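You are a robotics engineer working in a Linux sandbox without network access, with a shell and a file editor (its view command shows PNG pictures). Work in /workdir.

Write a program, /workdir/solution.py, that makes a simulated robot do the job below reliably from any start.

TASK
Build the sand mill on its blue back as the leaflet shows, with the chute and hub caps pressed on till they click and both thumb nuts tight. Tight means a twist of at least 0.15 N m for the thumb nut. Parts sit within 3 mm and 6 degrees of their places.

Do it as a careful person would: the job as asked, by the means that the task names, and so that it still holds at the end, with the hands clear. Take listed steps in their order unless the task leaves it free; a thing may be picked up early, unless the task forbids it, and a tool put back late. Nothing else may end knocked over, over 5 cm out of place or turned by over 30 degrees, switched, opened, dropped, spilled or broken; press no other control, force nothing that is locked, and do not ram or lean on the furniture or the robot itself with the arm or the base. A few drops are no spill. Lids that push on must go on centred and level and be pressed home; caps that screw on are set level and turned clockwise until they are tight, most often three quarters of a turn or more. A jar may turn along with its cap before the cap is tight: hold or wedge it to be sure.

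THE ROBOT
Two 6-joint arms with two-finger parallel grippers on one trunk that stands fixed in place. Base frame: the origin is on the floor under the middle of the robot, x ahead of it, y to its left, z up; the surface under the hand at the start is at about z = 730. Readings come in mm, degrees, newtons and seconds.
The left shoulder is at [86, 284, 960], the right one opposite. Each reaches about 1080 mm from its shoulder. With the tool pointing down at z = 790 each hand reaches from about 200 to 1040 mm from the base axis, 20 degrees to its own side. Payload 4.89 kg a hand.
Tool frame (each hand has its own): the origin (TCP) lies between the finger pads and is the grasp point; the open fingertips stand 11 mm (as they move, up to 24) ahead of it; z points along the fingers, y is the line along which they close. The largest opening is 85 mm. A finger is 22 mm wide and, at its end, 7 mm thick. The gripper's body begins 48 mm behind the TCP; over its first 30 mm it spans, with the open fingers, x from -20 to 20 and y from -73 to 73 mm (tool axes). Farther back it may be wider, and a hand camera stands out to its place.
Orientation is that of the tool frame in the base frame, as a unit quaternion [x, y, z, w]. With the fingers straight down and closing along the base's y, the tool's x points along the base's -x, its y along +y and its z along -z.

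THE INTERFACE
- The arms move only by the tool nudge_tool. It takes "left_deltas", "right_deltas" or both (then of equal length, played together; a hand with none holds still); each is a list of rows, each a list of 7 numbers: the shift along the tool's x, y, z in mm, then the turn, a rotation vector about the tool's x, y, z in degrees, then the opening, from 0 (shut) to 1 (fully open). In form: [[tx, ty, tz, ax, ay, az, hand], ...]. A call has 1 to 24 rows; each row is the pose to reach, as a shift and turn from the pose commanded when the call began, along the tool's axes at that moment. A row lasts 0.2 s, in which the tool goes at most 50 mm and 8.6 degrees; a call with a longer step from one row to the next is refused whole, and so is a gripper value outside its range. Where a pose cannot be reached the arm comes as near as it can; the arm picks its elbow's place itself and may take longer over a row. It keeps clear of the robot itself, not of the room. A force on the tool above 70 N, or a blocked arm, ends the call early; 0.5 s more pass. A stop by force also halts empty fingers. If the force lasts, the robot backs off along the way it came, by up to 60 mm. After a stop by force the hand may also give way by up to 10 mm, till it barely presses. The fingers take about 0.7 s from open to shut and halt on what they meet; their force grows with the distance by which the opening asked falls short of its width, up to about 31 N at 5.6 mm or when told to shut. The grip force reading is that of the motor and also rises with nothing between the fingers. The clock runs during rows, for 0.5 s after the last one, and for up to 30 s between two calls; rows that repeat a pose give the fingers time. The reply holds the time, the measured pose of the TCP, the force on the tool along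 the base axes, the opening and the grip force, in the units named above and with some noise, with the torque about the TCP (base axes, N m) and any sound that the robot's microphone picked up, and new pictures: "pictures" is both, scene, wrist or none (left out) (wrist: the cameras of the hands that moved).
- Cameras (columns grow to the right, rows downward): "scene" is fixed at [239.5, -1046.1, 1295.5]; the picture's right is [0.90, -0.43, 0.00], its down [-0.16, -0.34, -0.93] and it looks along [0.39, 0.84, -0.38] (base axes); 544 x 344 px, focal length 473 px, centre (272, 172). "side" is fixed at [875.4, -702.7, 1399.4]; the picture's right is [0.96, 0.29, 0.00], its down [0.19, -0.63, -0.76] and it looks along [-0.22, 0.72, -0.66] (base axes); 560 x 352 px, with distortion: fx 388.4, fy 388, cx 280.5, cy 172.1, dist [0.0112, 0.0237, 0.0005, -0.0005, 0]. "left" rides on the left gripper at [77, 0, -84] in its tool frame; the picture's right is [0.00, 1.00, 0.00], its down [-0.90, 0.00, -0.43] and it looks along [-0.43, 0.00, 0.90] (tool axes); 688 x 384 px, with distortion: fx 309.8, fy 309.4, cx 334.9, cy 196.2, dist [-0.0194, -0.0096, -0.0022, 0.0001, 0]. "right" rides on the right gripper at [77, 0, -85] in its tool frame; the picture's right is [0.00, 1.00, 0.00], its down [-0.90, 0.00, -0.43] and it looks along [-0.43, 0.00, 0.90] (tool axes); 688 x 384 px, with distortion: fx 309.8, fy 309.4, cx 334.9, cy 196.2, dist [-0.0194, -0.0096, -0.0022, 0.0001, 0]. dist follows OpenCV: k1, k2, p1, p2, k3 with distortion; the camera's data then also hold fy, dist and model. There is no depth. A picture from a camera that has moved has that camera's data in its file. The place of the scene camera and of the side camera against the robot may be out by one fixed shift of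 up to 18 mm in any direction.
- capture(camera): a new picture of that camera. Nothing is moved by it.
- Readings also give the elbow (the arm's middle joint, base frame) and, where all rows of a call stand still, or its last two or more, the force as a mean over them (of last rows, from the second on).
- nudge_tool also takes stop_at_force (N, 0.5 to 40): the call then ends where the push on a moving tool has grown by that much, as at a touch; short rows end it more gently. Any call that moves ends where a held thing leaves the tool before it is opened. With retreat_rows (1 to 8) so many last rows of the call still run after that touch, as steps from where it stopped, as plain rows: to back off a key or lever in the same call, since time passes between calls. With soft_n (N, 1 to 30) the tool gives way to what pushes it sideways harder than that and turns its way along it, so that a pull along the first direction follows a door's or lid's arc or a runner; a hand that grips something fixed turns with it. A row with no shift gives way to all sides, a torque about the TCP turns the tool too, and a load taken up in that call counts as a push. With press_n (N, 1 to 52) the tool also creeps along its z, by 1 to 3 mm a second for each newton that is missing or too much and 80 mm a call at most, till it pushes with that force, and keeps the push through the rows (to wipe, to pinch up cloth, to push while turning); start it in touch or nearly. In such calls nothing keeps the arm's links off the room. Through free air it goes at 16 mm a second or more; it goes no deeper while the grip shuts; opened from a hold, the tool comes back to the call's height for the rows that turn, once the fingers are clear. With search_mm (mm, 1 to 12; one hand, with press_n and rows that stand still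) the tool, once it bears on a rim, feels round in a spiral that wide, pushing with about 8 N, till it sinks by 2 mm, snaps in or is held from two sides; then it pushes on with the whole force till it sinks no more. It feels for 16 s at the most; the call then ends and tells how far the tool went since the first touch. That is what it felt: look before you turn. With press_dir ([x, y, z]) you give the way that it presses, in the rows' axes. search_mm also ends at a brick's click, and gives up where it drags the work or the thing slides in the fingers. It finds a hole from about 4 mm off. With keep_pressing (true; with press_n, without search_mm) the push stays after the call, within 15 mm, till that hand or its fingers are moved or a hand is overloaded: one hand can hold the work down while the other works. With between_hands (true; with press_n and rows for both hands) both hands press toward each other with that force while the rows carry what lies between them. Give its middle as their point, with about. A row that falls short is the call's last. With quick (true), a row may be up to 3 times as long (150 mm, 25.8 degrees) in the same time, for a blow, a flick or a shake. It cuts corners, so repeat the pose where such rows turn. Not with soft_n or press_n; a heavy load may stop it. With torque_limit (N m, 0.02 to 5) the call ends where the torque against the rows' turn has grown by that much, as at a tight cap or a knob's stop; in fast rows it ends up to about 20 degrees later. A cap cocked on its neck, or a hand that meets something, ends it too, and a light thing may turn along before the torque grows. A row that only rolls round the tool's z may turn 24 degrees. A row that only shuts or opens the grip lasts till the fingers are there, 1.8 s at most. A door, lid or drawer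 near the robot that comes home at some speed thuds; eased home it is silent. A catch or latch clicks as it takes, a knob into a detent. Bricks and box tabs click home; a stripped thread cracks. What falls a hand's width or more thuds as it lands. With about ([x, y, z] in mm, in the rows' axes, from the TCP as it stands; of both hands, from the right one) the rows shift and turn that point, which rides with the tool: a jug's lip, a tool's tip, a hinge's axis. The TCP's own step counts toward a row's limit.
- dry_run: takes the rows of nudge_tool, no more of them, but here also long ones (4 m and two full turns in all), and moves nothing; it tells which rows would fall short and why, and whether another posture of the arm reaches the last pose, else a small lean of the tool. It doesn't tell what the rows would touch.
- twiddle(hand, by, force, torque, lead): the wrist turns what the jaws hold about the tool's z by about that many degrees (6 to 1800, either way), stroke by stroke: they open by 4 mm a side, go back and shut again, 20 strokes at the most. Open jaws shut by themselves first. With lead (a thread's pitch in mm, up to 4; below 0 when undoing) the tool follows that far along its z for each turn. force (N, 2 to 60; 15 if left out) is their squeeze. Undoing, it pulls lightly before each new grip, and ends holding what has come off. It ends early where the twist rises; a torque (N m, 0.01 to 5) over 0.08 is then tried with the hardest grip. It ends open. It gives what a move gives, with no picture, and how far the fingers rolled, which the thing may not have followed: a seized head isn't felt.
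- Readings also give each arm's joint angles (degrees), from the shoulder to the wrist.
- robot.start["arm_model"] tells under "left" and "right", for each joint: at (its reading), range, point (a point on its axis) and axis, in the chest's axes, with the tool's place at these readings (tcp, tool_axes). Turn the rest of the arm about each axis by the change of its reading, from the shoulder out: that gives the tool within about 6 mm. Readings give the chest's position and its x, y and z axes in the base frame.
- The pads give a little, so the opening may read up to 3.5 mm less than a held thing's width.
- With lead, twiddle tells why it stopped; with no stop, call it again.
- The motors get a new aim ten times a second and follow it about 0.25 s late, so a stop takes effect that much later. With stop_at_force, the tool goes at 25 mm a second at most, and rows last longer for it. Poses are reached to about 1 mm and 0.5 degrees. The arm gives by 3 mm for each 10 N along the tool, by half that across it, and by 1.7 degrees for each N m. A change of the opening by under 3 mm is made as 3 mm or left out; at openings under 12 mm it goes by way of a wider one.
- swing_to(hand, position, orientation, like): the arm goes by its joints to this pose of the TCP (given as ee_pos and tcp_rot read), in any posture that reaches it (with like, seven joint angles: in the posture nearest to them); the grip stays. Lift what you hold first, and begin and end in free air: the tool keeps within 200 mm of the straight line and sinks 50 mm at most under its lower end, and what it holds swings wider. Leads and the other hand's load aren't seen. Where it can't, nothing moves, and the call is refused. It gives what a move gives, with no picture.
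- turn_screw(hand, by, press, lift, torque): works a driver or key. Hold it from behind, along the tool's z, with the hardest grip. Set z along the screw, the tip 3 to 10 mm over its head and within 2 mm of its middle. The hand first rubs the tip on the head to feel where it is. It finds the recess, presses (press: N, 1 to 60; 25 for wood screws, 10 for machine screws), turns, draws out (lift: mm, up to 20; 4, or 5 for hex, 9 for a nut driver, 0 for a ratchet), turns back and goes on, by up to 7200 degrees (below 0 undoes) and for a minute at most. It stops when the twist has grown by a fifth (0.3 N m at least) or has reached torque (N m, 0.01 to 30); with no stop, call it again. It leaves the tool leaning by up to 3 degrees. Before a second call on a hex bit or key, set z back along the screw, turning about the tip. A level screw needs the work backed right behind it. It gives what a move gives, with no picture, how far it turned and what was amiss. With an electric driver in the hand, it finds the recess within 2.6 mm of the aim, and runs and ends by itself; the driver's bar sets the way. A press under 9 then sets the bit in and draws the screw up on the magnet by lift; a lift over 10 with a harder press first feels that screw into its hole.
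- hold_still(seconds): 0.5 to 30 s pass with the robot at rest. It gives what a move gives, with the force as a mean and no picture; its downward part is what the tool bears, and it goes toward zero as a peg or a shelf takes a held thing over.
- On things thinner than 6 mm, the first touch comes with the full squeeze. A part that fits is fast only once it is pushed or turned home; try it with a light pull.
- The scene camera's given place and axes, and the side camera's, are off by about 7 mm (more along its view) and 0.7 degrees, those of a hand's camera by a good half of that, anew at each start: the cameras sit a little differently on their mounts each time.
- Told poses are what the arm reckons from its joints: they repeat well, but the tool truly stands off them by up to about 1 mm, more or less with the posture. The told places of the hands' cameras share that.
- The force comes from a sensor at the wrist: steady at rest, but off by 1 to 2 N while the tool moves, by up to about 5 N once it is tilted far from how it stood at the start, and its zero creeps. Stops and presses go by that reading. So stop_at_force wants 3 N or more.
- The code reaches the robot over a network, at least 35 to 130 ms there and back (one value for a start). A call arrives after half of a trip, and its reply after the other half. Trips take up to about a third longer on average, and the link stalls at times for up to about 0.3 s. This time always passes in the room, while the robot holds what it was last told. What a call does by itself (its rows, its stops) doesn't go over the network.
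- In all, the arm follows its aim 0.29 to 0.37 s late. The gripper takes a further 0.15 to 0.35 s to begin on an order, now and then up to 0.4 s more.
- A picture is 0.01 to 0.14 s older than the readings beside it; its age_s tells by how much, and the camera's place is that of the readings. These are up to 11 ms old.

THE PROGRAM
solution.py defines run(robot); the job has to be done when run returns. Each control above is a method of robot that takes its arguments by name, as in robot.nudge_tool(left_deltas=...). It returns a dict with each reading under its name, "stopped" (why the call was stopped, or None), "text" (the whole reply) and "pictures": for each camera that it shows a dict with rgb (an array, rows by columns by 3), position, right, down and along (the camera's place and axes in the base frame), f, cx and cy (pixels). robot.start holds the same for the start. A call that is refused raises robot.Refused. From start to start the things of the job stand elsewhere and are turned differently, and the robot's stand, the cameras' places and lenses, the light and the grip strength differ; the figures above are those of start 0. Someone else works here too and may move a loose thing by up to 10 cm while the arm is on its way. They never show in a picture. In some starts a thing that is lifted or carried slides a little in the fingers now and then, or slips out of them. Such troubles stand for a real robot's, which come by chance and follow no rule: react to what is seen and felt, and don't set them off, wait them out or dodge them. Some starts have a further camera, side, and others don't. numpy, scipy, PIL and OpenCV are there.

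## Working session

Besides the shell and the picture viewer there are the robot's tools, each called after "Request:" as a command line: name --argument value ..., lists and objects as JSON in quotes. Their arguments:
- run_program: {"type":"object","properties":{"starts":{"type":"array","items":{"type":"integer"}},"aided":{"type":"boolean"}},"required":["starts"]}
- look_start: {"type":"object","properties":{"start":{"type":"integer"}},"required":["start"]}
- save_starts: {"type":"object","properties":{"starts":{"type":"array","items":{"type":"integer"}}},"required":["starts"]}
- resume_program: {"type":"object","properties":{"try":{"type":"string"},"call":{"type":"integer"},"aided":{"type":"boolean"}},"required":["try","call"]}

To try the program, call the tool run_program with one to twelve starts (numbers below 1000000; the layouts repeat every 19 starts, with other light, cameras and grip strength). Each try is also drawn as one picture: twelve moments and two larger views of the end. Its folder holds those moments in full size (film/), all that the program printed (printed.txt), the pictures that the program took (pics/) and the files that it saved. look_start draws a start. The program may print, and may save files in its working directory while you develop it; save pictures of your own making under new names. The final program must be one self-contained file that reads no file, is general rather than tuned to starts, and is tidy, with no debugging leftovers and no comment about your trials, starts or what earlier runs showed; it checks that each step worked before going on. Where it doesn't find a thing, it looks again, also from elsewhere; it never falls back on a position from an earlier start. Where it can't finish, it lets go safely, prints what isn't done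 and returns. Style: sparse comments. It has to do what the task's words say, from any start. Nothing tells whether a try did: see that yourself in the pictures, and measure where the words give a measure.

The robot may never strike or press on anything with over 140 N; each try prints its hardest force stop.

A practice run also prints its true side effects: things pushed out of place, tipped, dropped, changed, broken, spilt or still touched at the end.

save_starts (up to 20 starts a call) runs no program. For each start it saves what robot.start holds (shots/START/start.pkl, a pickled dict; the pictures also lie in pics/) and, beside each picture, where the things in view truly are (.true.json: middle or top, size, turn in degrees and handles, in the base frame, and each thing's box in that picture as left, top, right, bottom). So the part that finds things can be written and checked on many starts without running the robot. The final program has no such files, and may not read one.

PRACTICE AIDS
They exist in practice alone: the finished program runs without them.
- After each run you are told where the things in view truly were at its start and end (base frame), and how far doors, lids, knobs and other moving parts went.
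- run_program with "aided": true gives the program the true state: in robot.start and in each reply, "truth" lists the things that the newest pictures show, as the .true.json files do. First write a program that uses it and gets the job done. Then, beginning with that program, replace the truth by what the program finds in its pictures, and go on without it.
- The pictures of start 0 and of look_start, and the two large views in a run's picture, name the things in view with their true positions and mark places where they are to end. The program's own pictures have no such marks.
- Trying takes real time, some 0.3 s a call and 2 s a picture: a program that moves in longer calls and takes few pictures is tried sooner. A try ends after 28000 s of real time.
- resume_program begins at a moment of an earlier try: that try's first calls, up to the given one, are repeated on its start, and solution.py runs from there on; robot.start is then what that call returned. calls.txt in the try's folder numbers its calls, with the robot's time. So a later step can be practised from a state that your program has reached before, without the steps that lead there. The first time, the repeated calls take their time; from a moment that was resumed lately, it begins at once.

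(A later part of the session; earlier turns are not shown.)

View /workdir/v/sc.png

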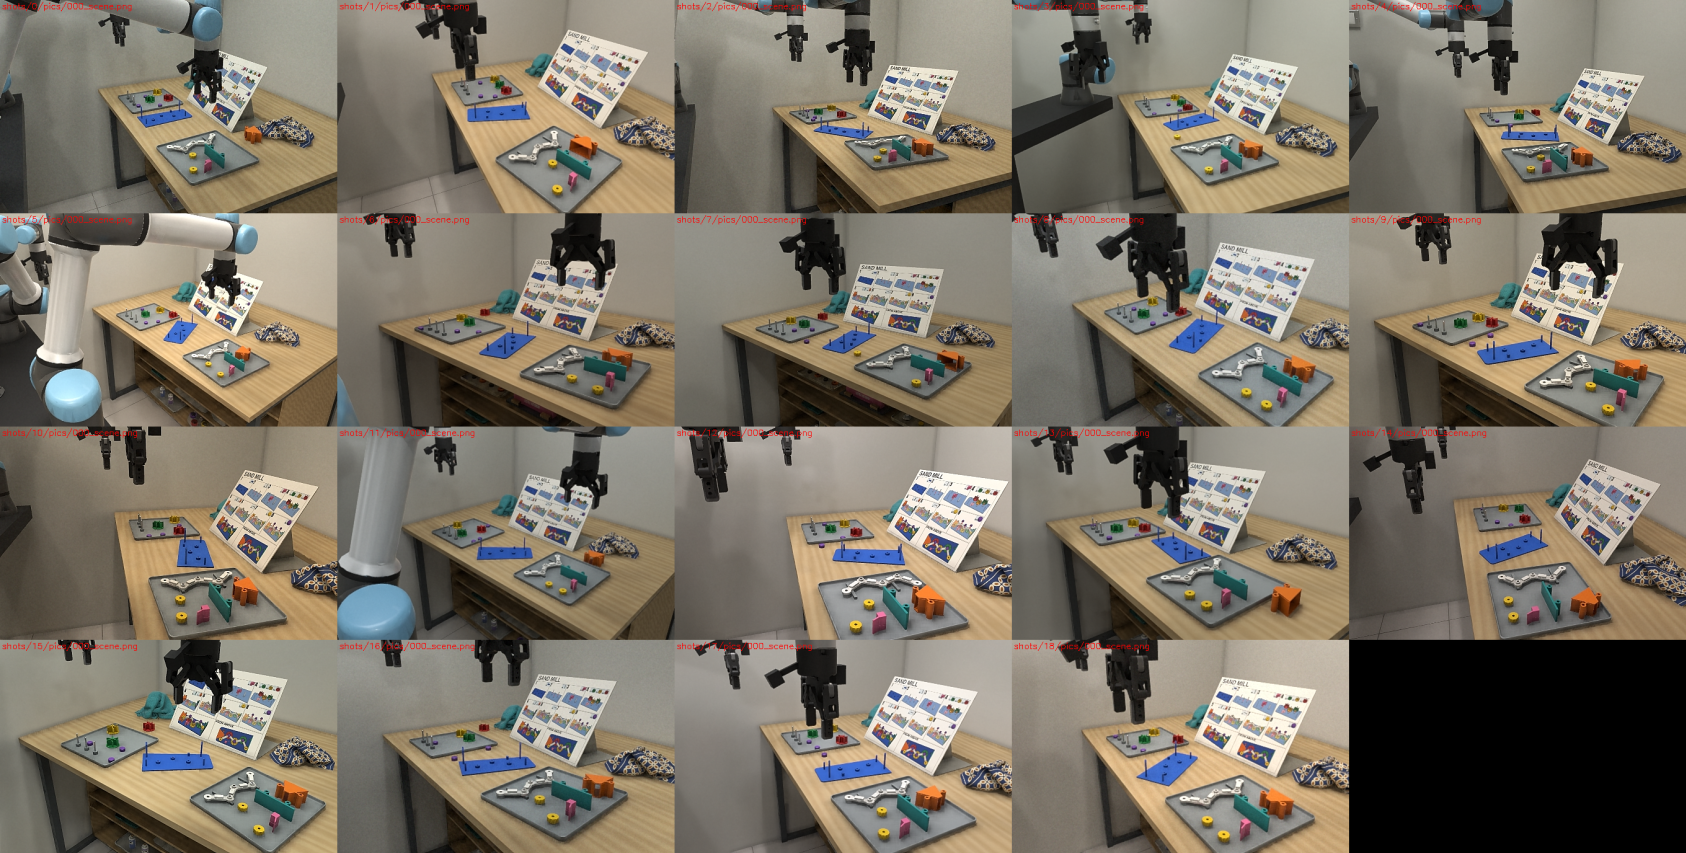

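```bash
cd /workdir; cat tools/m3.py tools/m4.py tools/m5.py; for r in 009_start2 010_start2 011_start2 012_start2; do echo == $r; grep -v "fit \|  off" runs/$r/printed.txt | cut -c1-190 | head -48; done
```

```text
def drag(arm,back,S,goal):
    g=flat(*BOSSES[1],PLATE+1.5,-yaw_of(back.pose))@DOWN@shift(z=-fingertip(15.6))
    T=back.pose@g; arm.order=32/85
    arm.move(shift(z=110)@T); arm.move(shift(z=20)@T); arm.move(T,8,stop_at_force=5); print('at boss',short(arm))
    arm.grip(0); print('gripped',short(arm))
    D=untwist(inv(T)@goal@g)
    arm.follow([T@twist(D*i/20) for i in range(1,21)],stop_at_force=15); print('dragged',short(arm))
    arm.grip(32); arm.move(shift(z=100)@arm.aim); arm.order=1
    back.pose=goal
    p=arm.look_from(arm.viewpoint(back.centre,220,0)); fit(p,{back:LEVEL},S,WIDE,'dragged')
def main(robot):
    link,L,R,S=boot(robot); get=lambda k:[b for b in S if b.kind==k]
    back=get('back')[0]
    park(L); calib(R,back,S,(80,-80)); park(R); calib(L,back,S,(80,-80))
    drag(L,back,S,flat(690,10,730,5))
    for ax,b in zip(get('axle'),BOSSES):
        seat,o=pick(L,ax,back,shift(*b,5),S); insert(L,ax,back,S,seat,13); release(L,ax,o,back,S,seat)
    park(L); save(robot,'axles',S,(L,R))
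    c=get('chute')[0]
    seat,o=pick(R,c,back,shift(*PEG,5),S); insert(R,c,back,S,seat,17,4)
    for n in (15,25): press(R,c,back,seat,n)
    release(R,c,o,back,S,seat); park(R); save(robot,'chute',S,(L,R))
    for col,b in zip(('red','yellow','green'),BOSSES):
        w=[x for x in S if col in x.name][0]
        seat,o=pick(L,w,back,shift(*b,13),S); insert(L,w,back,S,seat,50); release(L,w,o,back,S,seat)
    park(L); save(robot,'wheels',S,(L,R))
    for k,y in (('hopper',88),('foot',-106)):
        w=get(k)[0]
        seat,o=pick(R,w,back,shift(0,y,5),S); insert(R,w,back,S,seat,65); release(R,w,o,back,S,seat)
    save(robot,'foot',S,(L,R))
    w=get('bar')[0]
    seat,o=pick(R,w,back,shift(0,0,46),S); insert(R,w,back,S,seat,24); release(R,w,o,back,S,seat)
    save(robot,'bar',S,(L,R))
def tr(arm,name):
    for t in arm.link.reply['truth']:
        if t['name'] in name and (t['centre'][2]>760): print('   TRUTH',t['name'],t['centre'],t['yaw'],t['tilt'],t['foot_top_z'])
NM=['thumb nut','sand mill back']
def screw(R,back,S,post):
    for k in range(10):
        q0=R.joints[-1]; t=time.time()
        R.press(15,rest=1)
        st=R.press(15,165-q0,rest=1,torque_limit=.12,pictures='wrist'); d=abs(R.joints[-1]-q0)
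        print('stroke',round(d),round(time.time()-t,1),short(R)); tr(R,NM)
        if st: break
        R.ease(); print('  eased',short(R)); R.grip(38)
        R.move(shift(z=730+59.5+fingertip(26)-R.aim[2,3])@R.aim); R.roll(-165-R.joints[-1]); print('  back',short(R)); R.grip(0)
def main(robot):
    link,L,R,S=boot(robot,'010_start2','nut'); get=lambda k:[b for b in S if b.kind==k]
    back=get('back')[0]; R.order=1
    new=flat(666,2,730,-11); D=new@inv(back.pose)
    for b in S:
        if b.pose[2,3]>734.5 or b is back: b.pose=D@b.pose
    get('bar')[0].pose=back.pose@shift(z=46); get('nut')[0].pose=back.pose@shift(*POSTS[0],51.5)
    n=get('nut')[1]
    seat,o=pick(R,n,back,shift(*POSTS[1],51.5),S)
    hover(R,n,back,S,seat,18); lower(R,n,back,seat,0,4,2)
    screw(R,back,S,POSTS[1])
    for i in range(4):
        if R.joints[-1]>150: R.ease(); R.grip(38); R.roll(-200); R.grip(0)
        R.press(20,rest=1)
        R.press(20,8,2,rest=3,pictures='wrist'); print('slow',R.joints[-1],short(R)); tr(R,NM)
    n.pose,n.hand=back.pose@seat,None
    R.ease(); R.grip(38); R.move(shift(z=70)@R.aim); park(R)
    save(robot,'nuts',S,(L,R))
    bar=get('bar')[0]
    for c,b in zip(get('cap')[:2],BOSSES):
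        seat,o=pick(L,c,back,shift(*b,51.5),S)
        hover(L,c,back,S,seat,14); lower(L,c,back,seat,-3,4,2)
        for f in (10,20,30): press(L,c,back,seat,f)
        release(L,c,o,back,S,seat)
    save(robot,'caps',S,(L,R))
def view(arm,target,d,h,lean=0):
    for l in (lean,lean+10,lean+20,lean+30):
        T=arm.viewpoint(target,d,h,l)
        q=arm.chain.solve(T,arm.joints)
        if q is not None and q[2]>25: return arm.look_from(T)
    print('unreachable',arm.hand,target)
def main(robot):
    print('T0',time.time())
    link,L,R,S=boot(robot); get=lambda *k:[b for b in S if b.kind in k]
    back=get('back')[0]; c=carry(back.pose,[0,0,4])
    tl=np.mean([b.pose[:3,3] for b in get('wheel','axle','cap')],0); trr=np.mean([b.pose[:3,3] for b in get('bar','foot','hopper','chute','nut')],0)
    d=tl-trr; h=np.degrees(np.arctan2(d[1],d[0]))-90
    home={a:a.pose for a in (L,R)}
    rot=abs(h)>25
    for arm,ts in ((L,[tl,trr] if rot else [tl]),(R,[] if rot else [trr])):
        other=R if arm is L else L
        if not ts: continue
        if not rot: other.move(flat(560,400 if other is L else -400,980)@DOWN)
        for t in ts:
            view(arm,t,300,h); view(arm,(t+c)/2,380,h)
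        for dd,a,l in((260,0,0),(190,80,0),(190,0,20),(190,-80,0)): view(arm,c,dd,h+a,l)
    print('T1',time.time())
== 009_start2
PLAN thumb nut 11.6
at grasp err [-0.26  0.05 -0.36  0.01 -0.23  0.23] t397.5 [755.3, -278.9, 761.8] F[-0.4, 0.2, 0.7] T[-0.01, -0.05, 0.0] w40.4 g0.0 
gripped t399.5 [755.3, -278.8, 762.0] F[-0.5, 0.2, 0.9] T[-0.02, -0.09, 0.0] w26.0 g39.6 
lifted t402.8 [755.1, -278.9, 885.1] F[-0.4, -0.3, -0.5] T[0.05, -0.06, -0.01] w26.0 g39.6 
lowered [ 0.26 -0.07  6.58 -0.05 -0.22  0.15] t412.1 [651.9, 95.3, 815.8] F[0.8, 0.5, 1.5] T[-0.02, 0.04, -0.01] w26.0 g39.4 stopped in row 10 (right hand): the force on the tool changed by 
[ 31.4  49.6  67.5 117.3  90.4  56.5]
turn [ 4.000e-02  4.600e-01  6.580e+00  0.000e+00  8.000e-02 -4.044e+01] t414.2 [652.2, 94.9, 815.8] F[-1.1, 0.7, 4.7] T[-0.12, 0.27, 0.02] w26.0 g39.7 
   TRUTH sand mill back [691.0, 10.0, 762.0] 5.0 0 [730.0, 794.0]
   TRUTH thumb nut [652.0, 95.0, 795.0] 160.0 0 [788.0, 803.0]
turn [-1.000e-02  3.800e-01  6.380e+00 -5.500e-01  3.100e-01 -8.046e+01] t416.2 [652.1, 94.8, 815.6] F[-0.9, 0.1, 4.4] T[0.12, 0.19, 0.03] w26.0 g40.0 
   TRUTH sand mill back [691.0, 10.0, 762.0] 5.0 0 [730.0, 794.0]
   TRUTH thumb nut [652.0, 95.0, 795.0] 120.0 0 [788.0, 803.0]
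turn [  -0.81    0.42    6.38   -1.01    0.54 -118.88] t417.9 [652.7, 95.0, 815.6] F[-1.1, 1.2, 3.1] T[0.0, 0.06, 0.03] w26.0 g40.4 right hand out of reach, approached as far as the arm can:
   TRUTH sand mill back [691.0, 10.0, 762.0] 5.0 0 [730.0, 794.0]
   TRUTH thumb nut [653.0, 95.0, 795.0] 81.0 0 [788.0, 803.0]
twiddle t456.9 [652.7, 94.0, 816.3] F[0.0, 0.0, 0.1] T[0.01, 0.0, 0.01] w38.7 g0.1 fingers rolled: 360.0 | strokes: 4
['chest axes: [[1.0, 0.0, 0.0], [0.0, 1.0, 0.0], [0.0, 0.0, 1.0]]', 'fingers rolled: 360.0', 'strokes: 4']
   TRUTH sand mill back [691.0, 8.0, 762.0] 5.0 0 [730.0, 794.0]
   TRUTH thumb nut [652.0, 93.0, 794.0] 81.0 0 [787.0, 802.0]
twiddle t489.8 [652.7, 94.5, 817.0] F[-0.1, 0.5, 0.3] T[-0.05, -0.01, 0.0] w38.7 g0.1 fingers rolled: 360.0 | strokes: 4
['chest axes: [[1.0, 0.0, 0.0], [0.0, 1.0, 0.0], [0.0, 0.0, 1.0]]', 'fingers rolled: 360.0', 'strokes: 4']
   TRUTH sand mill back [690.0, 8.0, 762.0] 5.0 0 [730.0, 794.0]
   TRUTH thumb nut [652.0, 93.0, 793.0] 81.0 0 [786.0, 801.0]
CHECKPOINT nut 18
real 281.4064495563507
== 010_start2
grip -165.6 t498.3 [652.3, 93.2, 817.3] F[0.0, 0.2, 1.3] T[0.0, 0.0, 0.01] w26.0 g40.0 
stroke 330 784.7 36.8 t503.1 [652.3, 93.2, 816.2] F[0.1, 0.2, 0.7] T[-0.01, -0.05, 0.03] w26.0 g40.0 
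   TRUTH sand mill back [690.0, 8.0, 762.0] 5.0 0 [730.0, 794.0]
   TRUTH cross bar [681.0, -2.0, 781.0] 4.0 4 [773.0, 790.0]
   TRUTH thumb nut [652.0, 93.0, 792.0] 111.0 0 [785.0, 800.0]
grip -165.1 t512.2 [652.3, 93.2, 815.8] F[0.1, -0.3, 0.6] T[0.05, 0.01, -0.01] w26.4 g39.8 
stroke 330 783.8 39.0 t517.5 [652.6, 94.1, 814.9] F[0.0, -0.3, 0.1] T[0.06, -0.03, 0.02] w26.4 g40.2 
   TRUTH sand mill back [690.0, 9.0, 762.0] 4.0 0 [730.0, 794.0]
   TRUTH cross bar [681.0, -2.0, 781.0] 4.0 4 [773.0, 790.0]
   TRUTH thumb nut [652.0, 94.0, 791.0] 141.0 0 [784.0, 799.0]
grip -165.0 t526.3 [652.8, 93.7, 815.2] F[0.0, 0.3, 0.3] T[0.02, 0.0, 0.01] w26.4 g39.7 
stroke 330 782.8 26.2 t531.6 [652.6, 93.4, 814.4] F[0.0, -0.3, 0.5] T[0.03, -0.03, 0.03] w26.4 g39.6 
   TRUTH sand mill back [690.0, 8.0, 762.0] 4.0 0 [730.0, 794.0]
   TRUTH cross bar [681.0, -2.0, 781.0] 4.0 2 [774.0, 789.0]
   TRUTH thumb nut [652.0, 93.0, 790.0] 171.0 0 [783.0, 798.0]
grip -164.9 t540.5 [652.5, 93.4, 814.5] F[0.5, 0.1, 0.9] T[-0.03, 0.04, 0.02] w26.0 g39.8 
stroke 330 781.9 23.8 t544.9 [652.7, 93.4, 813.3] F[0.1, -0.5, 0.7] T[0.07, -0.04, 0.08] w26.0 g39.6 
   TRUTH sand mill back [690.0, 8.0, 762.0] 4.0 0 [730.0, 794.0]
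   TRUTH cross bar [681.0, -2.0, 782.0] 4.0 0 [776.0, 788.0]
   TRUTH thumb nut [652.0, 93.0, 789.0] -158.0 0 [782.0, 797.0]
grip -164.6 t554.0 [652.6, 93.5, 813.2] F[-0.2, 0.3, 0.9] T[-0.03, -0.05, 0.02] w25.6 g39.8 
stroke 9 781.9 5.5 t555.1 [652.7, 93.5, 813.2] F[-0.3, 0.3, 0.3] T[0.04, -0.13, 0.06] w25.6 g39.6 stopped in row 3 (right hand): the torque grew by the amount asked; the commanded pose is no
   TRUTH sand mill back [683.0, 5.0, 762.0] 0.0 0 [730.0, 794.0]
   TRUTH cross bar [673.0, -4.0, 782.0] -1.0 0 [776.0, 788.0]
   TRUTH thumb nut [652.0, 94.0, 789.0] -167.0 0 [782.0, 797.0]
CALL 26
slow -152.5 t557.3 [652.7, 93.6, 813.2] F[-0.3, -0.4, 3.3] T[0.05, -0.02, 0.05] w25.6 g40.1 
   TRUTH sand mill back [685.0, 6.0, 762.0] 1.0 0 [730.0, 794.0]
   TRUTH cross bar [675.0, -3.0, 782.0] 1.0 0 [776.0, 788.0]
   TRUTH thumb nut [652.0, 94.0, 789.0] -171.0 0 [782.0, 797.0]
slow -146.5 t559.6 [652.7, 93.7, 813.2] F[-0.6, 0.0, 3.1] T[0.01, -0.07, 0.09] w25.6 g39.5 
   TRUTH sand mill back [685.0, 6.0, 762.0] 1.0 0 [730.0, 794.0]
   TRUTH cross bar [674.0, -3.0, 782.0] 0.0 0 [776.0, 788.0]
   TRUTH thumb nut [652.0, 94.0, 789.0] -177.0 0 [782.0, 797.0]
slow -140.5 t561.8 [652.7, 93.9, 813.2] F[-0.6, 0.3, 3.1] T[-0.03, -0.06, 0.09] w25.6 g39.7 
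   TRUTH sand mill back [677.0, 4.0, 762.0] -4.0 0 [730.0, 794.0]
   TRUTH cross bar [666.0, -5.0, 782.0] -4.0 0 [776.0, 788.0]
   TRUTH thumb nut [652.0, 94.0, 789.0] 177.0 0 [782.0, 797.0]
slow -134.4 t564.1 [651.9, 93.4, 813.2] F[0.3, 0.7, 1.4] T[0.04, -0.02, 0.07] w25.6 g39.7 
   TRUTH sand mill back [668.0, 1.0, 762.0] -10.0 0 [730.0, 794.0]
   TRUTH cross bar [656.0, -6.0, 782.0] -10.0 0 [776.0, 788.0]
   TRUTH thumb nut [652.0, 93.0, 789.0] 171.0 0 [782.0, 797.0]
slow -128.6 t566.3 [652.2, 93.7, 813.1] F[-2.2, -1.4, 12.0] T[-0.05, 0.07, 0.11] w25.6 g39.6 
   TRUTH sand mill back [668.0, 2.0, 762.0] -10.0 0 [730.0, 794.0]
   TRUTH cross bar [656.0, -6.0, 782.0] -10.0 0 [776.0, 788.0]
   TRUTH thumb nut [652.0, 94.0, 789.0] 165.0 0 [782.0, 797.0]
slow -122.8 t568.5 [653.0, 94.0, 813.2] F[-1.9, -0.7, 12.3] T[-0.12, 0.04, 0.19] w25.6 g39.8 
   TRUTH sand mill back [667.0, 2.0, 762.0] -11.0 0 [730.0, 794.0]
== 011_start2
PLAN thumb nut 11.7
at grasp err [ 0.65 -0.3   0.14 -0.23 -0.1   0.04] t588.2 [699.8, -330.6, 761.3] F[0.4, -0.3, 1.2] T[0.05, 0.07, 0.01] w39.6 g0.0 
gripped t590.0 [699.7, -330.5, 761.3] F[0.5, -0.6, 1.4] T[0.1, 0.07, 0.01] w26.4 g39.2 
lifted t593.3 [699.7, -330.3, 885.1] F[-0.3, -0.1, 0.3] T[0.02, -0.04, -0.01] w26.4 g39.9 
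lowered [ 0.14  0.17  6.17 -0.32  0.1  -0.03] t601.5 [615.1, -96.9, 815.1] F[0.0, -0.1, 2.0] T[0.08, -0.02, 0.02] w26.4 g39.9 stopped in row 9 (right hand): the force on the tool changed by 
stroke 166 21.0 t605.4 [615.3, -96.4, 814.3] F[-1.2, -3.1, 13.7] T[-0.14, -0.06, 0.03] w26.4 g39.6 
   TRUTH sand mill back [666.0, 2.0, 762.0] -11.0 0 [730.0, 794.0]
   TRUTH thumb nut [653.0, 94.0, 789.0] 148.0 0 [782.0, 797.0]
   TRUTH thumb nut [616.0, -96.0, 795.0] 123.0 0 [787.0, 802.0]
  up t608.9 [615.0, -96.9, 807.2] F[0.0, 0.4, 0.8] T[-0.03, 0.0, 0.0] w38.0 g0.0 
Traceback (most recent call last):
  File "solution.py", line 626, in run
    try: main(robot)
         ~~~~^^^^^^^
  File "solution.py", line 809, in main
    screw(R,back,S,POSTS[1])
    ~~~~~^^^^^^^^^^^^^^^^^^^
  File "solution.py", line 798, in screw
    R.move(T); print('  up',short(R)); roll(R,T,-165-R.joints[-1],23.5); print('  back',short(R)); R.move(R.aim if abs(R.aim[2,3]-T[2,3])<1 else shift(z=T[2,3]-R.aim[2,3])@R.aim); R.grip(0)
                                       ~~~~^^^^^^^^^^^^^^^^^^^^^^^^^^^^
  File "solution.py", line 788, in roll
    return arm.follow([T@shift(z=lead*by/360*i/n)@turn(z=by*i/n) for i in range(1,n+1)],**k)
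           ~~~~~~~~~~^^^^^^^^^^^^^^^^^^^^^^^^^^^^^^^^^^^^^^^^^^^^^^^^^^^^^^^^^^^^^^^^^^^^^^^
  File "solution.py", line 569, in follow
    return self.play(poses + poses[-1:] * rest, pictures=pictures, **options)
           ~~~~~~~~~^^^^^^^^^^^^^^^^^^^^^^^^^^^^^^^^^^^^^^^^^^^^^^^^^^^^^^^^^
  File "solution.py", line 541, in play
    reply = self.link.call('nudge_tool', **{f'{self.hand}_deltas': rows}, **options)
  File "solution.py", line 608, in call
    reply = getattr(self.robot, name)(**arguments)
  File "solution.py", line 619, in g
    o=f(*a,**k); s.log.append((n,k,o)); return o
Refused: row 1 steps farther than a row can; nothing moved
real 64.74526834487915
== 012_start2
PLAN thumb nut 11.7
at grasp err [ 0.62 -0.36 -0.16  0.    0.11 -0.07] t588.2 [699.9, -330.7, 761.6] F[0.4, -0.3, 1.2] T[0.06, 0.07, 0.01] w39.6 g0.1 
gripped t590.0 [699.9, -330.7, 761.6] F[0.3, -0.5, 1.3] T[0.09, 0.06, 0.01] w26.8 g40.0 
lifted t593.3 [700.5, -330.4, 885.4] F[-0.4, 0.1, 0.3] T[0.0, -0.05, -0.01] w26.8 g39.7 
lowered [-0.03  0.71  5.84 -0.26  0.35 -0.21] t601.5 [616.0, -96.6, 815.0] F[0.1, -0.6, 1.5] T[0.26, 0.02, 0.0] w26.4 g39.9 stopped in row 9 (right hand): the force on the tool changed by as
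stroke 166 25.5 t605.4 [616.0, -96.4, 814.2] F[0.5, -0.7, 13.8] T[-0.04, -0.14, 0.03] w26.4 g39.4 
   TRUTH sand mill back [667.0, 2.0, 762.0] -11.0 0 [730.0, 794.0]
   TRUTH thumb nut [653.0, 94.0, 789.0] 148.0 0 [782.0, 797.0]
   TRUTH thumb nut [616.0, -96.0, 795.0] 123.0 0 [787.0, 802.0]
  eased t606.8 [615.0, -96.8, 815.0] F[-0.7, 0.3, 0.0] T[-0.13, -0.07, 0.01] w26.4 g39.9 
  back t614.0 [615.4, -96.8, 814.3] F[-0.1, 0.4, 0.5] T[-0.02, -0.02, 0.0] w38.0 g0.0 
stroke 330 35.2 t621.3 [615.9, -96.2, 813.4] F[-1.5, 0.8, 14.2] T[-0.03, -0.12, 0.03] w26.0 g39.5 
   TRUTH sand mill back [666.0, 2.0, 762.0] -11.0 0 [730.0, 794.0]
   TRUTH thumb nut [652.0, 94.0, 789.0] 148.0 0 [782.0, 797.0]
   TRUTH thumb nut [616.0, -96.0, 794.0] 153.0 0 [786.0, 801.0]
  eased t622.8 [615.5, -96.5, 813.9] F[-0.6, -0.2, 1.2] T[0.0, -0.06, 0.02] w26.0 g40.1 
  back t630.2 [615.1, -96.3, 815.0] F[0.2, -0.2, 0.8] T[0.05, 0.02, -0.01] w38.0 g0.0 
stroke 329 41.3 t638.0 [615.7, -96.2, 813.9] F[-2.1, 0.2, 16.5] T[0.06, 0.07, 0.02] w25.6 g39.5 
   TRUTH sand mill back [666.0, 2.0, 762.0] -11.0 0 [730.0, 794.0]
   TRUTH thumb nut [652.0, 95.0, 789.0] 148.0 0 [782.0, 797.0]
   TRUTH thumb nut [616.0, -96.0, 793.0] -177.0 0 [785.0, 801.0]
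  eased t639.6 [615.3, -96.9, 815.2] F[0.0, 0.1, -0.8] T[-0.08, 0.05, 0.02] w25.6 g39.9 
  back t646.8 [615.5, -96.5, 815.0] F[-0.2, -0.1, 1.2] T[0.04, -0.03, -0.01] w38.4 g0.1 
stroke 330 37.9 t654.4 [616.0, -96.3, 814.1] F[0.1, 0.7, 14.0] T[-0.11, -0.09, 0.01] w25.2 g40.2 
   TRUTH sand mill back [666.0, 2.0, 762.0] -11.0 0 [730.0, 794.0]
   TRUTH thumb nut [651.0, 94.0, 789.0] 148.0 0 [782.0, 797.0]
   TRUTH thumb nut [616.0, -96.0, 792.0] -147.0 0 [785.0, 800.0]
  eased t655.8 [615.4, -96.8, 814.9] F[-0.5, -0.1, 1.1] T[-0.08, -0.03, 0.0] w25.2 g39.9 
  back t662.8 [615.5, -96.6, 814.4] F[0.0, -0.4, 1.3] T[0.09, 0.0, 0.0] w38.0 g0.1 
stroke 330 40.7 t670.4 [615.8, -96.3, 813.2] F[-1.2, 0.3, 13.7] T[0.19, 0.04, 0.02] w25.6 g39.8 
   TRUTH sand mill back [665.0, 2.0, 762.0] -11.0 0 [730.0, 794.0]
   TRUTH thumb nut [651.0, 95.0, 789.0] 148.0 0 [782.0, 797.0]
   TRUTH thumb nut [615.0, -96.0, 791.0] -114.0 0 [784.0, 799.0]
  eased t672.0 [615.3, -97.0, 813.6] F[-0.2, 0.1, 0.8] T[-0.02, -0.01, 0.01] w25.6 g40.1 
  back t679.0 [615.4, -96.8, 814.3] F[-0.3, -0.3, 0.6] T[0.07, -0.03, -0.01] w38.4 g0.0 
stroke 329 43.4 t687.3 [615.8, -96.4, 813.0] F[-0.8, -2.2, 14.0] T[0.01, 0.03, 0.01] w26.0 g39.8 
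   TRUTH sand mill back [666.0, 2.0, 762.0] -11.0 0 [730.0, 794.0]
   TRUTH thumb nut [651.0, 94.0, 789.0] 148.0 0 [782.0, 797.0]
   TRUTH thumb nut [616.0, -96.0, 790.0] -82.0 0 [783.0, 798.0]
  eased t688.7 [615.6, -97.2, 813.5] F[-0.8, -0.6, 0.7] T[0.03, -0.08, 0.0] w26.0 g39.8 
  back t695.8 [615.3, -96.2, 814.7] F[0.0, 0.1, 1.3] T[0.0, 0.0, -0.01] w37.6 g0.1 
stroke 330 58.9 t703.2 [615.8, -96.4, 813.6] F[-3.8, -1.7, 14.7] T[-0.05, -0.14, 0.03] w26.4 g39.7 
   TRUTH sand mill back [666.0, 2.0, 762.0] -11.0 0 [730.0, 794.0]
   TRUTH thumb nut [651.0, 95.0, 789.0] 148.0 0 [782.0, 797.0]
   TRUTH thumb nut [616.0, -96.0, 789.0] -52.0 0 [782.0, 797.0]
  eased t704.7 [615.1, -96.8, 814.2] F[-0.5, 0.1, 1.5] T[-0.12, -0.01, 0.01] w26.4 g40.0 
  back t711.8 [615.5, -96.5, 815.1] F[0.3, -0.2, 1.0] T[0.05, 0.04, 0.0] w38.0 g0.0 
stroke 30 22.9 t716.1 [615.6, -96.5, 815.1] F[-0.5, 0.2, 3.1] T[0.07, 0.03, 0.24] w26.4 g39.9 stopped in row 3 (right hand): the torque grew by the amount asked; the commanded pose is now th
```

```bash
cd /workdir; grep -v "fit \|  off" runs/012_start2/printed.txt | cut -c1-230 | sed -n 49,75p; echo; grep -v "fit \|  off" runs/014_start2/printed.txt | cut -c1-230 | head -75; grep -v "fit \|  off" runs/008_start2/printed.txt | cut -c1-170 | sed -n 1,30p
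```

```text
   TRUTH sand mill back [646.0, 10.0, 762.0] 0.0 0 [730.0, 794.0]
   TRUTH thumb nut [615.0, 98.0, 789.0] 159.0 0 [782.0, 797.0]
   TRUTH thumb nut [615.0, -96.0, 789.0] -82.0 0 [782.0, 797.0]
slow -132.4 t719.8 [616.3, -96.4, 814.7] F[-4.9, -2.4, 21.0] T[-0.07, 0.09, 0.16] w26.4 g39.5 
   TRUTH sand mill back [639.0, 12.0, 762.0] 4.0 0 [730.0, 794.0]
   TRUTH thumb nut [602.0, 98.0, 789.0] 163.0 0 [782.0, 797.0]
   TRUTH thumb nut [616.0, -96.0, 789.0] -83.0 0 [782.0, 797.0]
slow -124.2 t723.4 [616.8, -96.3, 813.5] F[-0.6, -0.8, 18.5] T[0.04, 0.02, 0.12] w26.0 g39.7 
   TRUTH sand mill back [640.0, 12.0, 762.0] 4.0 0 [730.0, 794.0]
   TRUTH thumb nut [602.0, 98.0, 789.0] 163.0 0 [782.0, 797.0]
   TRUTH thumb nut [616.0, -96.0, 789.0] -84.0 0 [782.0, 797.0]
slow -116.3 t727.1 [616.8, -96.2, 812.5] F[-1.5, -0.7, 20.4] T[-0.03, 0.01, 0.07] w25.2 g39.4 
   TRUTH sand mill back [640.0, 12.0, 762.0] 4.0 0 [730.0, 794.0]
   TRUTH thumb nut [602.0, 98.0, 789.0] 163.0 0 [782.0, 797.0]
   TRUTH thumb nut [616.0, -96.0, 789.0] -84.0 0 [782.0, 797.0]
slow -108.5 t730.7 [616.8, -96.3, 811.7] F[-1.3, -0.5, 18.5] T[-0.09, -0.1, 0.14] w25.2 g40.2 
   TRUTH sand mill back [640.0, 12.0, 762.0] 4.0 0 [730.0, 794.0]
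   TRUTH thumb nut [603.0, 98.0, 789.0] 163.0 0 [782.0, 797.0]
   TRUTH thumb nut [616.0, -95.0, 789.0] -88.0 0 [782.0, 797.0]
CHECKPOINT nuts 75
PLAN hub cap 5.3
at grasp err [-0.08  0.97 -4.03 -0.46 -0.03 -0.22] t749.1 [719.4, 436.8, 765.6] F[-1.2, 0.5, 9.6] T[0.32, 0.11, 0.02] w36.8 g1.5 
gripped t751.1 [720.0, 438.1, 767.8] F[-3.1, 5.8, 12.9] T[0.22, 0.03, -0.03] w21.6 g40.0 
lifted t754.3 [719.0, 436.3, 885.8] F[-0.2, -0.2, -1.0] T[0.03, -0.03, -0.02] w21.6 g40.0 
lowered [ 0.28 -0.01 -2.91 -0.11  0.16 -0.1 ] t765.0 [685.7, 36.3, 810.1] F[-0.1, 0.2, 0.2] T[-0.03, -0.01, 0.0] w0.0 g32.3 
pressed 10 [-3.600e-01 -4.000e-02 -4.121e+01 -1.100e-01  1.600e-01  6.000e-02] t767.6 [685.2, 36.7, 771.8] F[-0.2, 0.2, 0.5] T[-0.02, -0.02, 0.0] w0.0 g32.7 
pressed 20 [  0.77   0.14 -42.72  -0.05  -0.2   -0.1 ] t770.2 [686.0, 36.2, 770.3] F[-2.6, 2.1, 18.8] T[-0.07, 0.11, 0.01] w0.0 g29.7 

PLAN hub cap 5.4
at grasp err [-0.02  0.25 -2.83 -0.22 -0.13  0.  ] t591.4 [719.5, 436.6, 764.4] F[0.3, 2.2, 1.9] T[-0.11, 0.04, 0.01] w36.8 g1.5 
gripped t597.7 [719.4, 435.9, 761.8] F[-2.3, -0.7, 0.2] T[-0.01, 0.01, -0.32] w24.4 g39.9 
lifted t600.9 [719.1, 436.3, 885.7] F[-0.6, 0.0, -0.7] T[0.01, -0.09, -0.02] w0.0 g31.7 heard: thud
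lowered [ 0.05  0.1  -0.42 -0.17 -0.2   0.11] t611.5 [685.8, 36.9, 811.5] F[-0.4, 0.5, 1.3] T[-0.06, -0.04, 0.0] w0.0 g30.0 stopped in row 10 (left hand): the force on the tool changed by as much as was asked; the commanded pose n
pressed 8 [ 0.13  0.23 -0.62 -0.05 -0.22  0.11] t613.5 [685.9, 36.9, 811.3] F[-2.2, 1.2, 6.9] T[-0.03, -0.07, -0.01] w0.0 g30.0 
   mean [-1.98  1.1   6.73] [] {}
pressed 14 [ 0.28  0.36 -0.82 -0.05 -0.22  0.11] t615.5 [686.1, 36.9, 811.1] F[-4.0, 2.2, 14.8] T[0.02, 0.04, -0.02] w0.0 g29.9 
   mean [-3.58  1.94 12.93] [] {}
pressed 20 [ 0.84  0.51 -1.12  0.02 -0.46  0.11] t617.6 [686.5, 36.7, 810.8] F[-3.5, 2.1, 20.2] T[-0.01, 0.02, -0.02] w0.0 g29.6 
   mean [-4.15  2.26 18.89] [] {}
pressed 28 [ 1.21  0.7  -1.52  0.02 -0.46  0.11] t619.7 [686.9, 36.6, 810.4] F[-5.1, 2.8, 27.9] T[0.02, 0.07, -0.03] w0.0 g30.3 
   mean [-4.93  2.69 26.46] [] {}
eased t621.7 [686.4, 37.0, 811.6] F[0.9, -0.2, 3.0] T[-0.06, -0.1, 0.01] w0.0 g30.4 
released t623.5 [686.3, 37.0, 810.6] F[-0.5, -0.3, 0.1] T[0.07, -0.05, 0.0] w36.0 g0.2 
  seat [ 1.23  0.65 -0.79 -0.17 -0.22 -0.28]
[('back', [656.0, 4.0, 762.0], -9.0), (' nut', [638.0, 96.0, 789.0], 151.0)]
open t640.9 [653.0, 92.4, 819.5] F[0.6, 0.9, 2.3] T[-0.05, 0.03, 0.0] w40.8 g0.1 stopped in row 5 (right hand): the force on the tool changed by as much as was asked; the commanded pose now lies on the row's line, as far along as 
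shut t642.9 [653.1, 92.5, 820.7] F[-0.3, 0.7, 4.6] T[-0.02, 0.0, -0.02] w0.0 g30.1 
F 0 -24.0 t644.5 [653.7, 92.4, 820.7] F[-0.7, -0.6, 5.5] T[0.01, -0.04, 0.02] w0.0 g30.2  
F 0 -18.9 t646.0 [653.6, 92.1, 820.8] F[0.3, 0.3, 2.3] T[-0.03, 0.0, 0.01] w0.0 g26.7 stopped in row 3 (right hand): the held thing left the tool; the commanded pose is now the measured one [('back', [660.0, 1.0, 762.0], -10.0), (
F 0 -14.1 t647.7 [653.6, 92.0, 820.8] F[-0.3, -0.5, 1.0] T[0.09, -0.04, -0.01] w0.0 g26.9  
F 0 -8.8 t649.3 [653.6, 92.0, 820.8] F[0.4, 0.4, 1.0] T[-0.02, 0.06, -0.01] w0.0 g27.0  [('back', [660.0, 1.0, 762.0], -10.0), (' nut', [645.0, 93.0, 789.0], 149.0)]
F 0 -4.2 t651.0 [653.5, 92.0, 820.8] F[-0.5, -0.3, 1.0] T[0.07, -0.08, -0.01] w0.0 g26.7  
F 0 0.7 t652.6 [653.5, 92.0, 820.8] F[-0.3, -0.3, 1.3] T[0.07, -0.05, -0.01] w0.0 g26.7  [('back', [660.0, 1.0, 762.0], -10.0), (' nut', [645.0, 93.0, 789.0], 149.0)]
opened t654.6 [653.5, 92.0, 820.8] F[-0.2, -0.2, 1.2] T[0.05, -0.02, -0.01] w40.0 g0.2 
[('back', [659.0, 2.0, 762.0], -10.0), (' nut', [644.0, 94.0, 789.0], 149.0)]
[('back', [659.0, 2.0, 762.0], -10.0), (' nut', [644.0, 94.0, 789.0], 149.0)]
open t661.9 [644.7, 95.3, 813.5] F[-0.2, -0.1, 2.0] T[0.04, -0.01, 0.0] w40.0 g0.1 
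shut t663.9 [644.7, 95.3, 813.6] F[-0.1, 0.1, 2.3] T[0.03, 0.01, 0.0] w26.4 g40.0 
F 7 -24.2 t667.0 [645.3, 95.7, 813.2] F[1.0, 2.4, 6.4] T[0.09, -0.06, 0.29] w26.4 g39.3  
F 7 -19.1 t668.6 [645.1, 95.3, 813.1] F[-0.6, -0.1, 6.3] T[0.15, -0.02, 0.25] w26.4 g40.1  [('back', [654.0, 2.0, 762.0], -14.0), (' nut', [645.0, 95.0, 789.0], 145.0)]
F 7 -13.8 t670.2 [645.4, 95.5, 812.9] F[0.1, 0.6, 6.7] T[0.11, 0.0, 0.17] w26.0 g40.3  
F 7 -8.4 t671.9 [645.2, 95.3, 812.8] F[-1.2, -0.8, 7.0] T[0.05, 0.02, 0.08] w25.6 g39.4  [('back', [654.0, 2.0, 762.0], -14.0), (' nut', [645.0, 95.0, 789.0], 144.0)]
F 7 -4.0 t673.6 [645.3, 95.7, 812.7] F[-0.8, -0.6, 7.8] T[0.1, -0.07, 0.17] w25.2 g39.5  
F 7 0.7 t675.2 [645.0, 95.6, 812.6] F[0.0, 0.7, 8.7] T[0.12, 0.0, 0.34] w25.2 g39.7  [('back', [653.0, 3.0, 762.0], -15.0), (' nut', [646.0, 96.0, 789.0], 140.0)]
opened t678.3 [644.7, 95.2, 812.7] F[-0.1, -0.1, 1.0] T[0.04, -0.01, 0.0] w40.4 g0.2 
[('back', [652.0, 3.0, 762.0], -15.0), (' nut', [645.0, 96.0, 789.0], 139.0)]
[('back', [652.0, 3.0, 762.0], -15.0), (' nut', [645.0, 96.0, 789.0], 139.0)]
open t685.6 [645.5, 96.4, 813.7] F[-0.1, 0.0, 2.1] T[0.02, -0.02, 0.01] w40.4 g0.1 
shut t687.6 [645.5, 96.4, 813.8] F[0.0, -0.3, 2.1] T[0.05, -0.02, 0.02] w26.0 g39.9 
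F 10 -23.9 t690.7 [645.9, 96.8, 813.8] F[-0.5, 1.0, 8.4] T[-0.05, 0.06, 0.25] w26.0 g40.1  
F 10 -18.9 t692.3 [646.4, 96.7, 813.5] F[-0.5, 0.4, 8.9] T[0.04, 0.04, 0.21] w26.0 g40.4  [('back', [638.0, 3.0, 762.0], -24.0), (' nut', [646.0, 96.0, 789.0], 130.0)]
F 10 -13.9 t693.9 [646.8, 97.2, 813.7] F[0.9, -0.5, 10.1] T[0.06, 0.02, 0.22] w26.0 g39.2  
F 10 -8.6 t695.6 [646.7, 97.4, 813.7] F[-0.6, 0.1, 10.1] T[0.21, -0.05, 0.19] w26.0 g39.6  [('back', [623.0, 7.0, 762.0], -34.0), (' nut', [646.0, 97.0, 789.0], 120.0)]
F 10 -3.8 t697.2 [646.6, 97.2, 813.7] F[0.1, -0.4, 10.6] T[-0.03, 0.02, 0.18] w26.0 g40.1  
F 10 1.2 t698.9 [646.7, 97.0, 813.7] F[0.3, -0.8, 9.8] T[0.02, 0.07, 0.18] w26.0 g40.0  [('back', [608.0, 11.0, 762.0], -43.0), (' nut', [646.0, 97.0, 789.0], 110.0)]
opened t702.1 [645.6, 96.5, 814.5] F[0.3, 0.3, 0.7] T[-0.01, 0.04, -0.01] w39.6 g0.1 
[('back', [607.0, 11.0, 762.0], -43.0), (' nut', [645.0, 96.0, 789.0], 110.0)]
[('back', [607.0, 11.0, 762.0], -43.0), (' nut', [645.0, 96.0, 789.0], 110.0)]
open t709.3 [644.8, 96.1, 813.5] F[0.1, -0.1, 1.5] T[0.03, 0.02, 0.0] w39.6 g0.0 
shut t711.1 [644.8, 96.0, 813.6] F[0.6, -0.2, 1.6] T[0.02, 0.0, 0.02] w26.4 g40.0 
F 13 -23.9 t714.2 [645.7, 97.2, 813.5] F[-1.1, 0.1, 12.5] T[0.11, -0.08, 0.2] w26.4 g40.1  
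F 13 -18.8 t715.8 [645.9, 97.3, 813.5] F[-1.2, -0.1, 12.1] T[0.12, 0.0, 0.22] w26.4 g40.1  [('back', [595.0, 19.0, 762.0], -52.0), (' nut', [646.0, 97.0, 789.0], 100.0)]
F 13 -13.9 t717.5 [645.9, 97.5, 813.5] F[-0.1, 0.2, 12.6] T[-0.02, 0.13, 0.19] w26.4 g39.6  
F 13 -8.7 t719.1 [645.8, 97.3, 813.5] F[1.1, -0.4, 11.8] T[0.01, -0.09, 0.21] w26.4 g39.6  [('back', [583.0, 28.0, 762.0], -62.0), (' nut', [646.0, 97.0, 789.0], 90.0)]
F 13 -3.8 t720.7 [646.0, 97.3, 813.4] F[0.8, -1.0, 14.1] T[0.03, 0.0, 0.19] w26.4 g40.0  
F 13 1.1 t722.3 [645.9, 97.5, 813.4] F[0.7, 2.1, 14.2] T[0.01, 0.02, 0.19] w26.4 g39.6  [('back', [573.0, 39.0, 762.0], -71.0), (' nut', [646.0, 98.0, 789.0], 81.0)]
opened t725.6 [645.2, 95.6, 813.4] F[0.5, 0.5, 0.9] T[-0.05, 0.09, 0.0] w40.0 g0.1 
[('back', [330.0, 135.0, 71.0], 17.0)]
time: 727.0
left_ee_pos: [600.2, 399.6, 980.9]
left_tcp_rot: [0.0, 1.0, 0.001, -0.003]
left_contact_force: [0.2, -0.3, 0.0]
left_torque: [0.05, 0.03, 0.0]
left_gripper_width: 84.8
left_grip_force: 0.0
left_joint angles: [-12.1, 8.9, 0.0, 104.6, 113.3, 90.1, -12.1]
left_elbow: [126.0, 427.1, 1380.0]
right_ee_pos: [644.9, 96.4, 853.8]
right_tcp_rot: [-0.26, 0.966, 0.0, 0.002]
right_contact_force: [-0.1, 0.2, 0.3]
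right_torque: [0.0, -0.01, -0.01]
right_gripper_width: 40.0
right_grip_force: 0.0
calib [ 2.24 -4.02 -0.5  -0.19 -0.43 -0.05] [7.4089e+02 2.0330e+01 7.3001e+02 4.0000e-02 3.0000e-02 4.0030e+01] 0.9482989552638629
calib [ 3.41 -0.85 -3.73  0.06 -0.02  0.15] [7.4090e+02 2.0760e+01 7.3001e+02 5.0000e-02 2.0000e-02 3.9980e+01] 0.9630324136083579
at boss t48.2 [739.3, 1.0, 761.8] F[-0.1, 0.5, 0.2] T[-0.07, -0.02, 0.0] w32.0 g0.1 
gripped t50.2 [739.3, 1.1, 761.8] F[-0.3, 0.6, 0.1] T[-0.08, -0.05, 0.0] w16.0 g39.8 
dragged t55.2 [677.0, -5.2, 761.7] F[0.8, 0.4, -0.4] T[-0.07, 0.05, 0.01] w16.0 g39.6 
PLAN steel axle 11.9
at grasp err [ 0.04  0.17  0.3  -0.11 -0.12 -0.01] t70.0 [665.5, 395.4, 790.5] F[0.2, 0.6, 0.3] T[-0.09, 0.02, 0.0] w22.4 g0.0 
gripped t72.0 [665.5, 395.4, 790.5] F[0.1, 0.7, 0.3] T[-0.1, 0.01, 0.0] w6.0 g37.7 
lifted t75.0 [665.4, 395.2, 885.2] F[-0.2, 0.0, -0.6] T[0.0, -0.03, -0.02] w6.0 g37.5 
  ready [-2.90e-01  4.40e-01  1.12e+01 -1.90e-01  2.40e-01 -1.00e-02]
lowered [-0.54 -0.14  0.1  -0.19  0.24 -0.01] t84.2 [698.1, 48.9, 791.6] F[0.5, -0.1, 0.9] T[-0.02, 0.01, 0.01] w6.0 g37.9 stopped in row 5 (left hand): the force on the 
released t86.1 [698.1, 48.9, 791.6] F[0.2, 0.1, 0.0] T[0.0, 0.02, 0.01] w22.0 g0.1 
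  seat [-0.64  0.39  0.1  -0.24  0.22 -0.15]
  TRUTH {'name': 'steel axle', 'centre': [698.0, 49.0, 761.0], 'size': [6.0, 6.0, 52.0], 'yaw': -85.0, 'tilt': 0, 'foot_top_z': [735.0, 787.0]}
PLAN steel axle 11.9
at grasp err [-0.15  0.05  0.1   0.11  0.23 -0.01] t99.0 [669.1, 345.4, 790.7] F[-0.1, 0.0, -0.3] T[-0.01, -0.03, 0.01] w22.4 g0.1 
gripped t101.1 [669.1, 345.4, 790.7] F[-0.2, 0.2, -0.3] T[-0.02, -0.04, 0.0] w6.0 g37.7 
lifted t104.1 [668.7, 345.4, 885.0] F[0.3, -0.3, -1.1] T[0.04, 0.05, -0.02] w6.0 g37.8 
  ready [-0.31 -0.34 10.99 -0.36 -0.2   0.21]
lowered [-0.31 -0.13  0.19 -0.24 -0.09  0.21] t113.3 [677.0, -5.1, 791.9] F[-0.1, 0.9, 2.0] T[-0.15, -0.06, 0.0] w6.0 g37.8 stopped in row 5 (left hand): the force on the
released t115.3 [676.9, -5.1, 791.9] F[-0.3, 0.8, 0.9] T[-0.12, -0.07, 0.01] w22.0 g0.1 
  seat [-0.01  0.35  0.19 -0.27  0.06  0.1 ]
  TRUTH {'name': 'steel axle', 'centre': [677.0, -5.0, 761.0], 'size': [6.0, 6.0, 52.0], 'yaw': -85.0, 'tilt': 0, 'foot_top_z': [735.0, 787.0]}
PLAN steel axle 11.9
at grasp err [ 0.4   0.08 -0.    0.11  0.12 -0.13] t128.5 [672.3, 295.7, 790.8] F[-0.1, 0.5, -0.5] T[-0.05, -0.02, 0.01] w22.0 g0.0 
gripped t130.5 [672.3, 295.7, 790.8] F[-0.2, 0.7, -0.4] T[-0.1, -0.03, 0.01] w6.0 g37.9 
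lifted t133.6 [672.6, 295.6, 884.8] F[-0.5, 0.2, -0.7] T[-0.04, -0.08, -0.01] w6.0 g37.8 
  ready [ 0.07 -0.09 11.29 -0.02  0.24 -0.11]
lowered [ 0.4   0.18 -0.01 -0.02  0.24 -0.11] t142.6 [706.9, -55.3, 791.8] F[-0.5, 0.3, 0.8] T[-0.05, -0.08, 0.02] w6.0 g37.7 stopped in row 5 (left hand): the force on t
released t144.5 [706.9, -55.3, 791.8] F[-0.3, 0.4, -0.3] T[-0.06, -0.05, 0.01] w22.0 g0.0 
```

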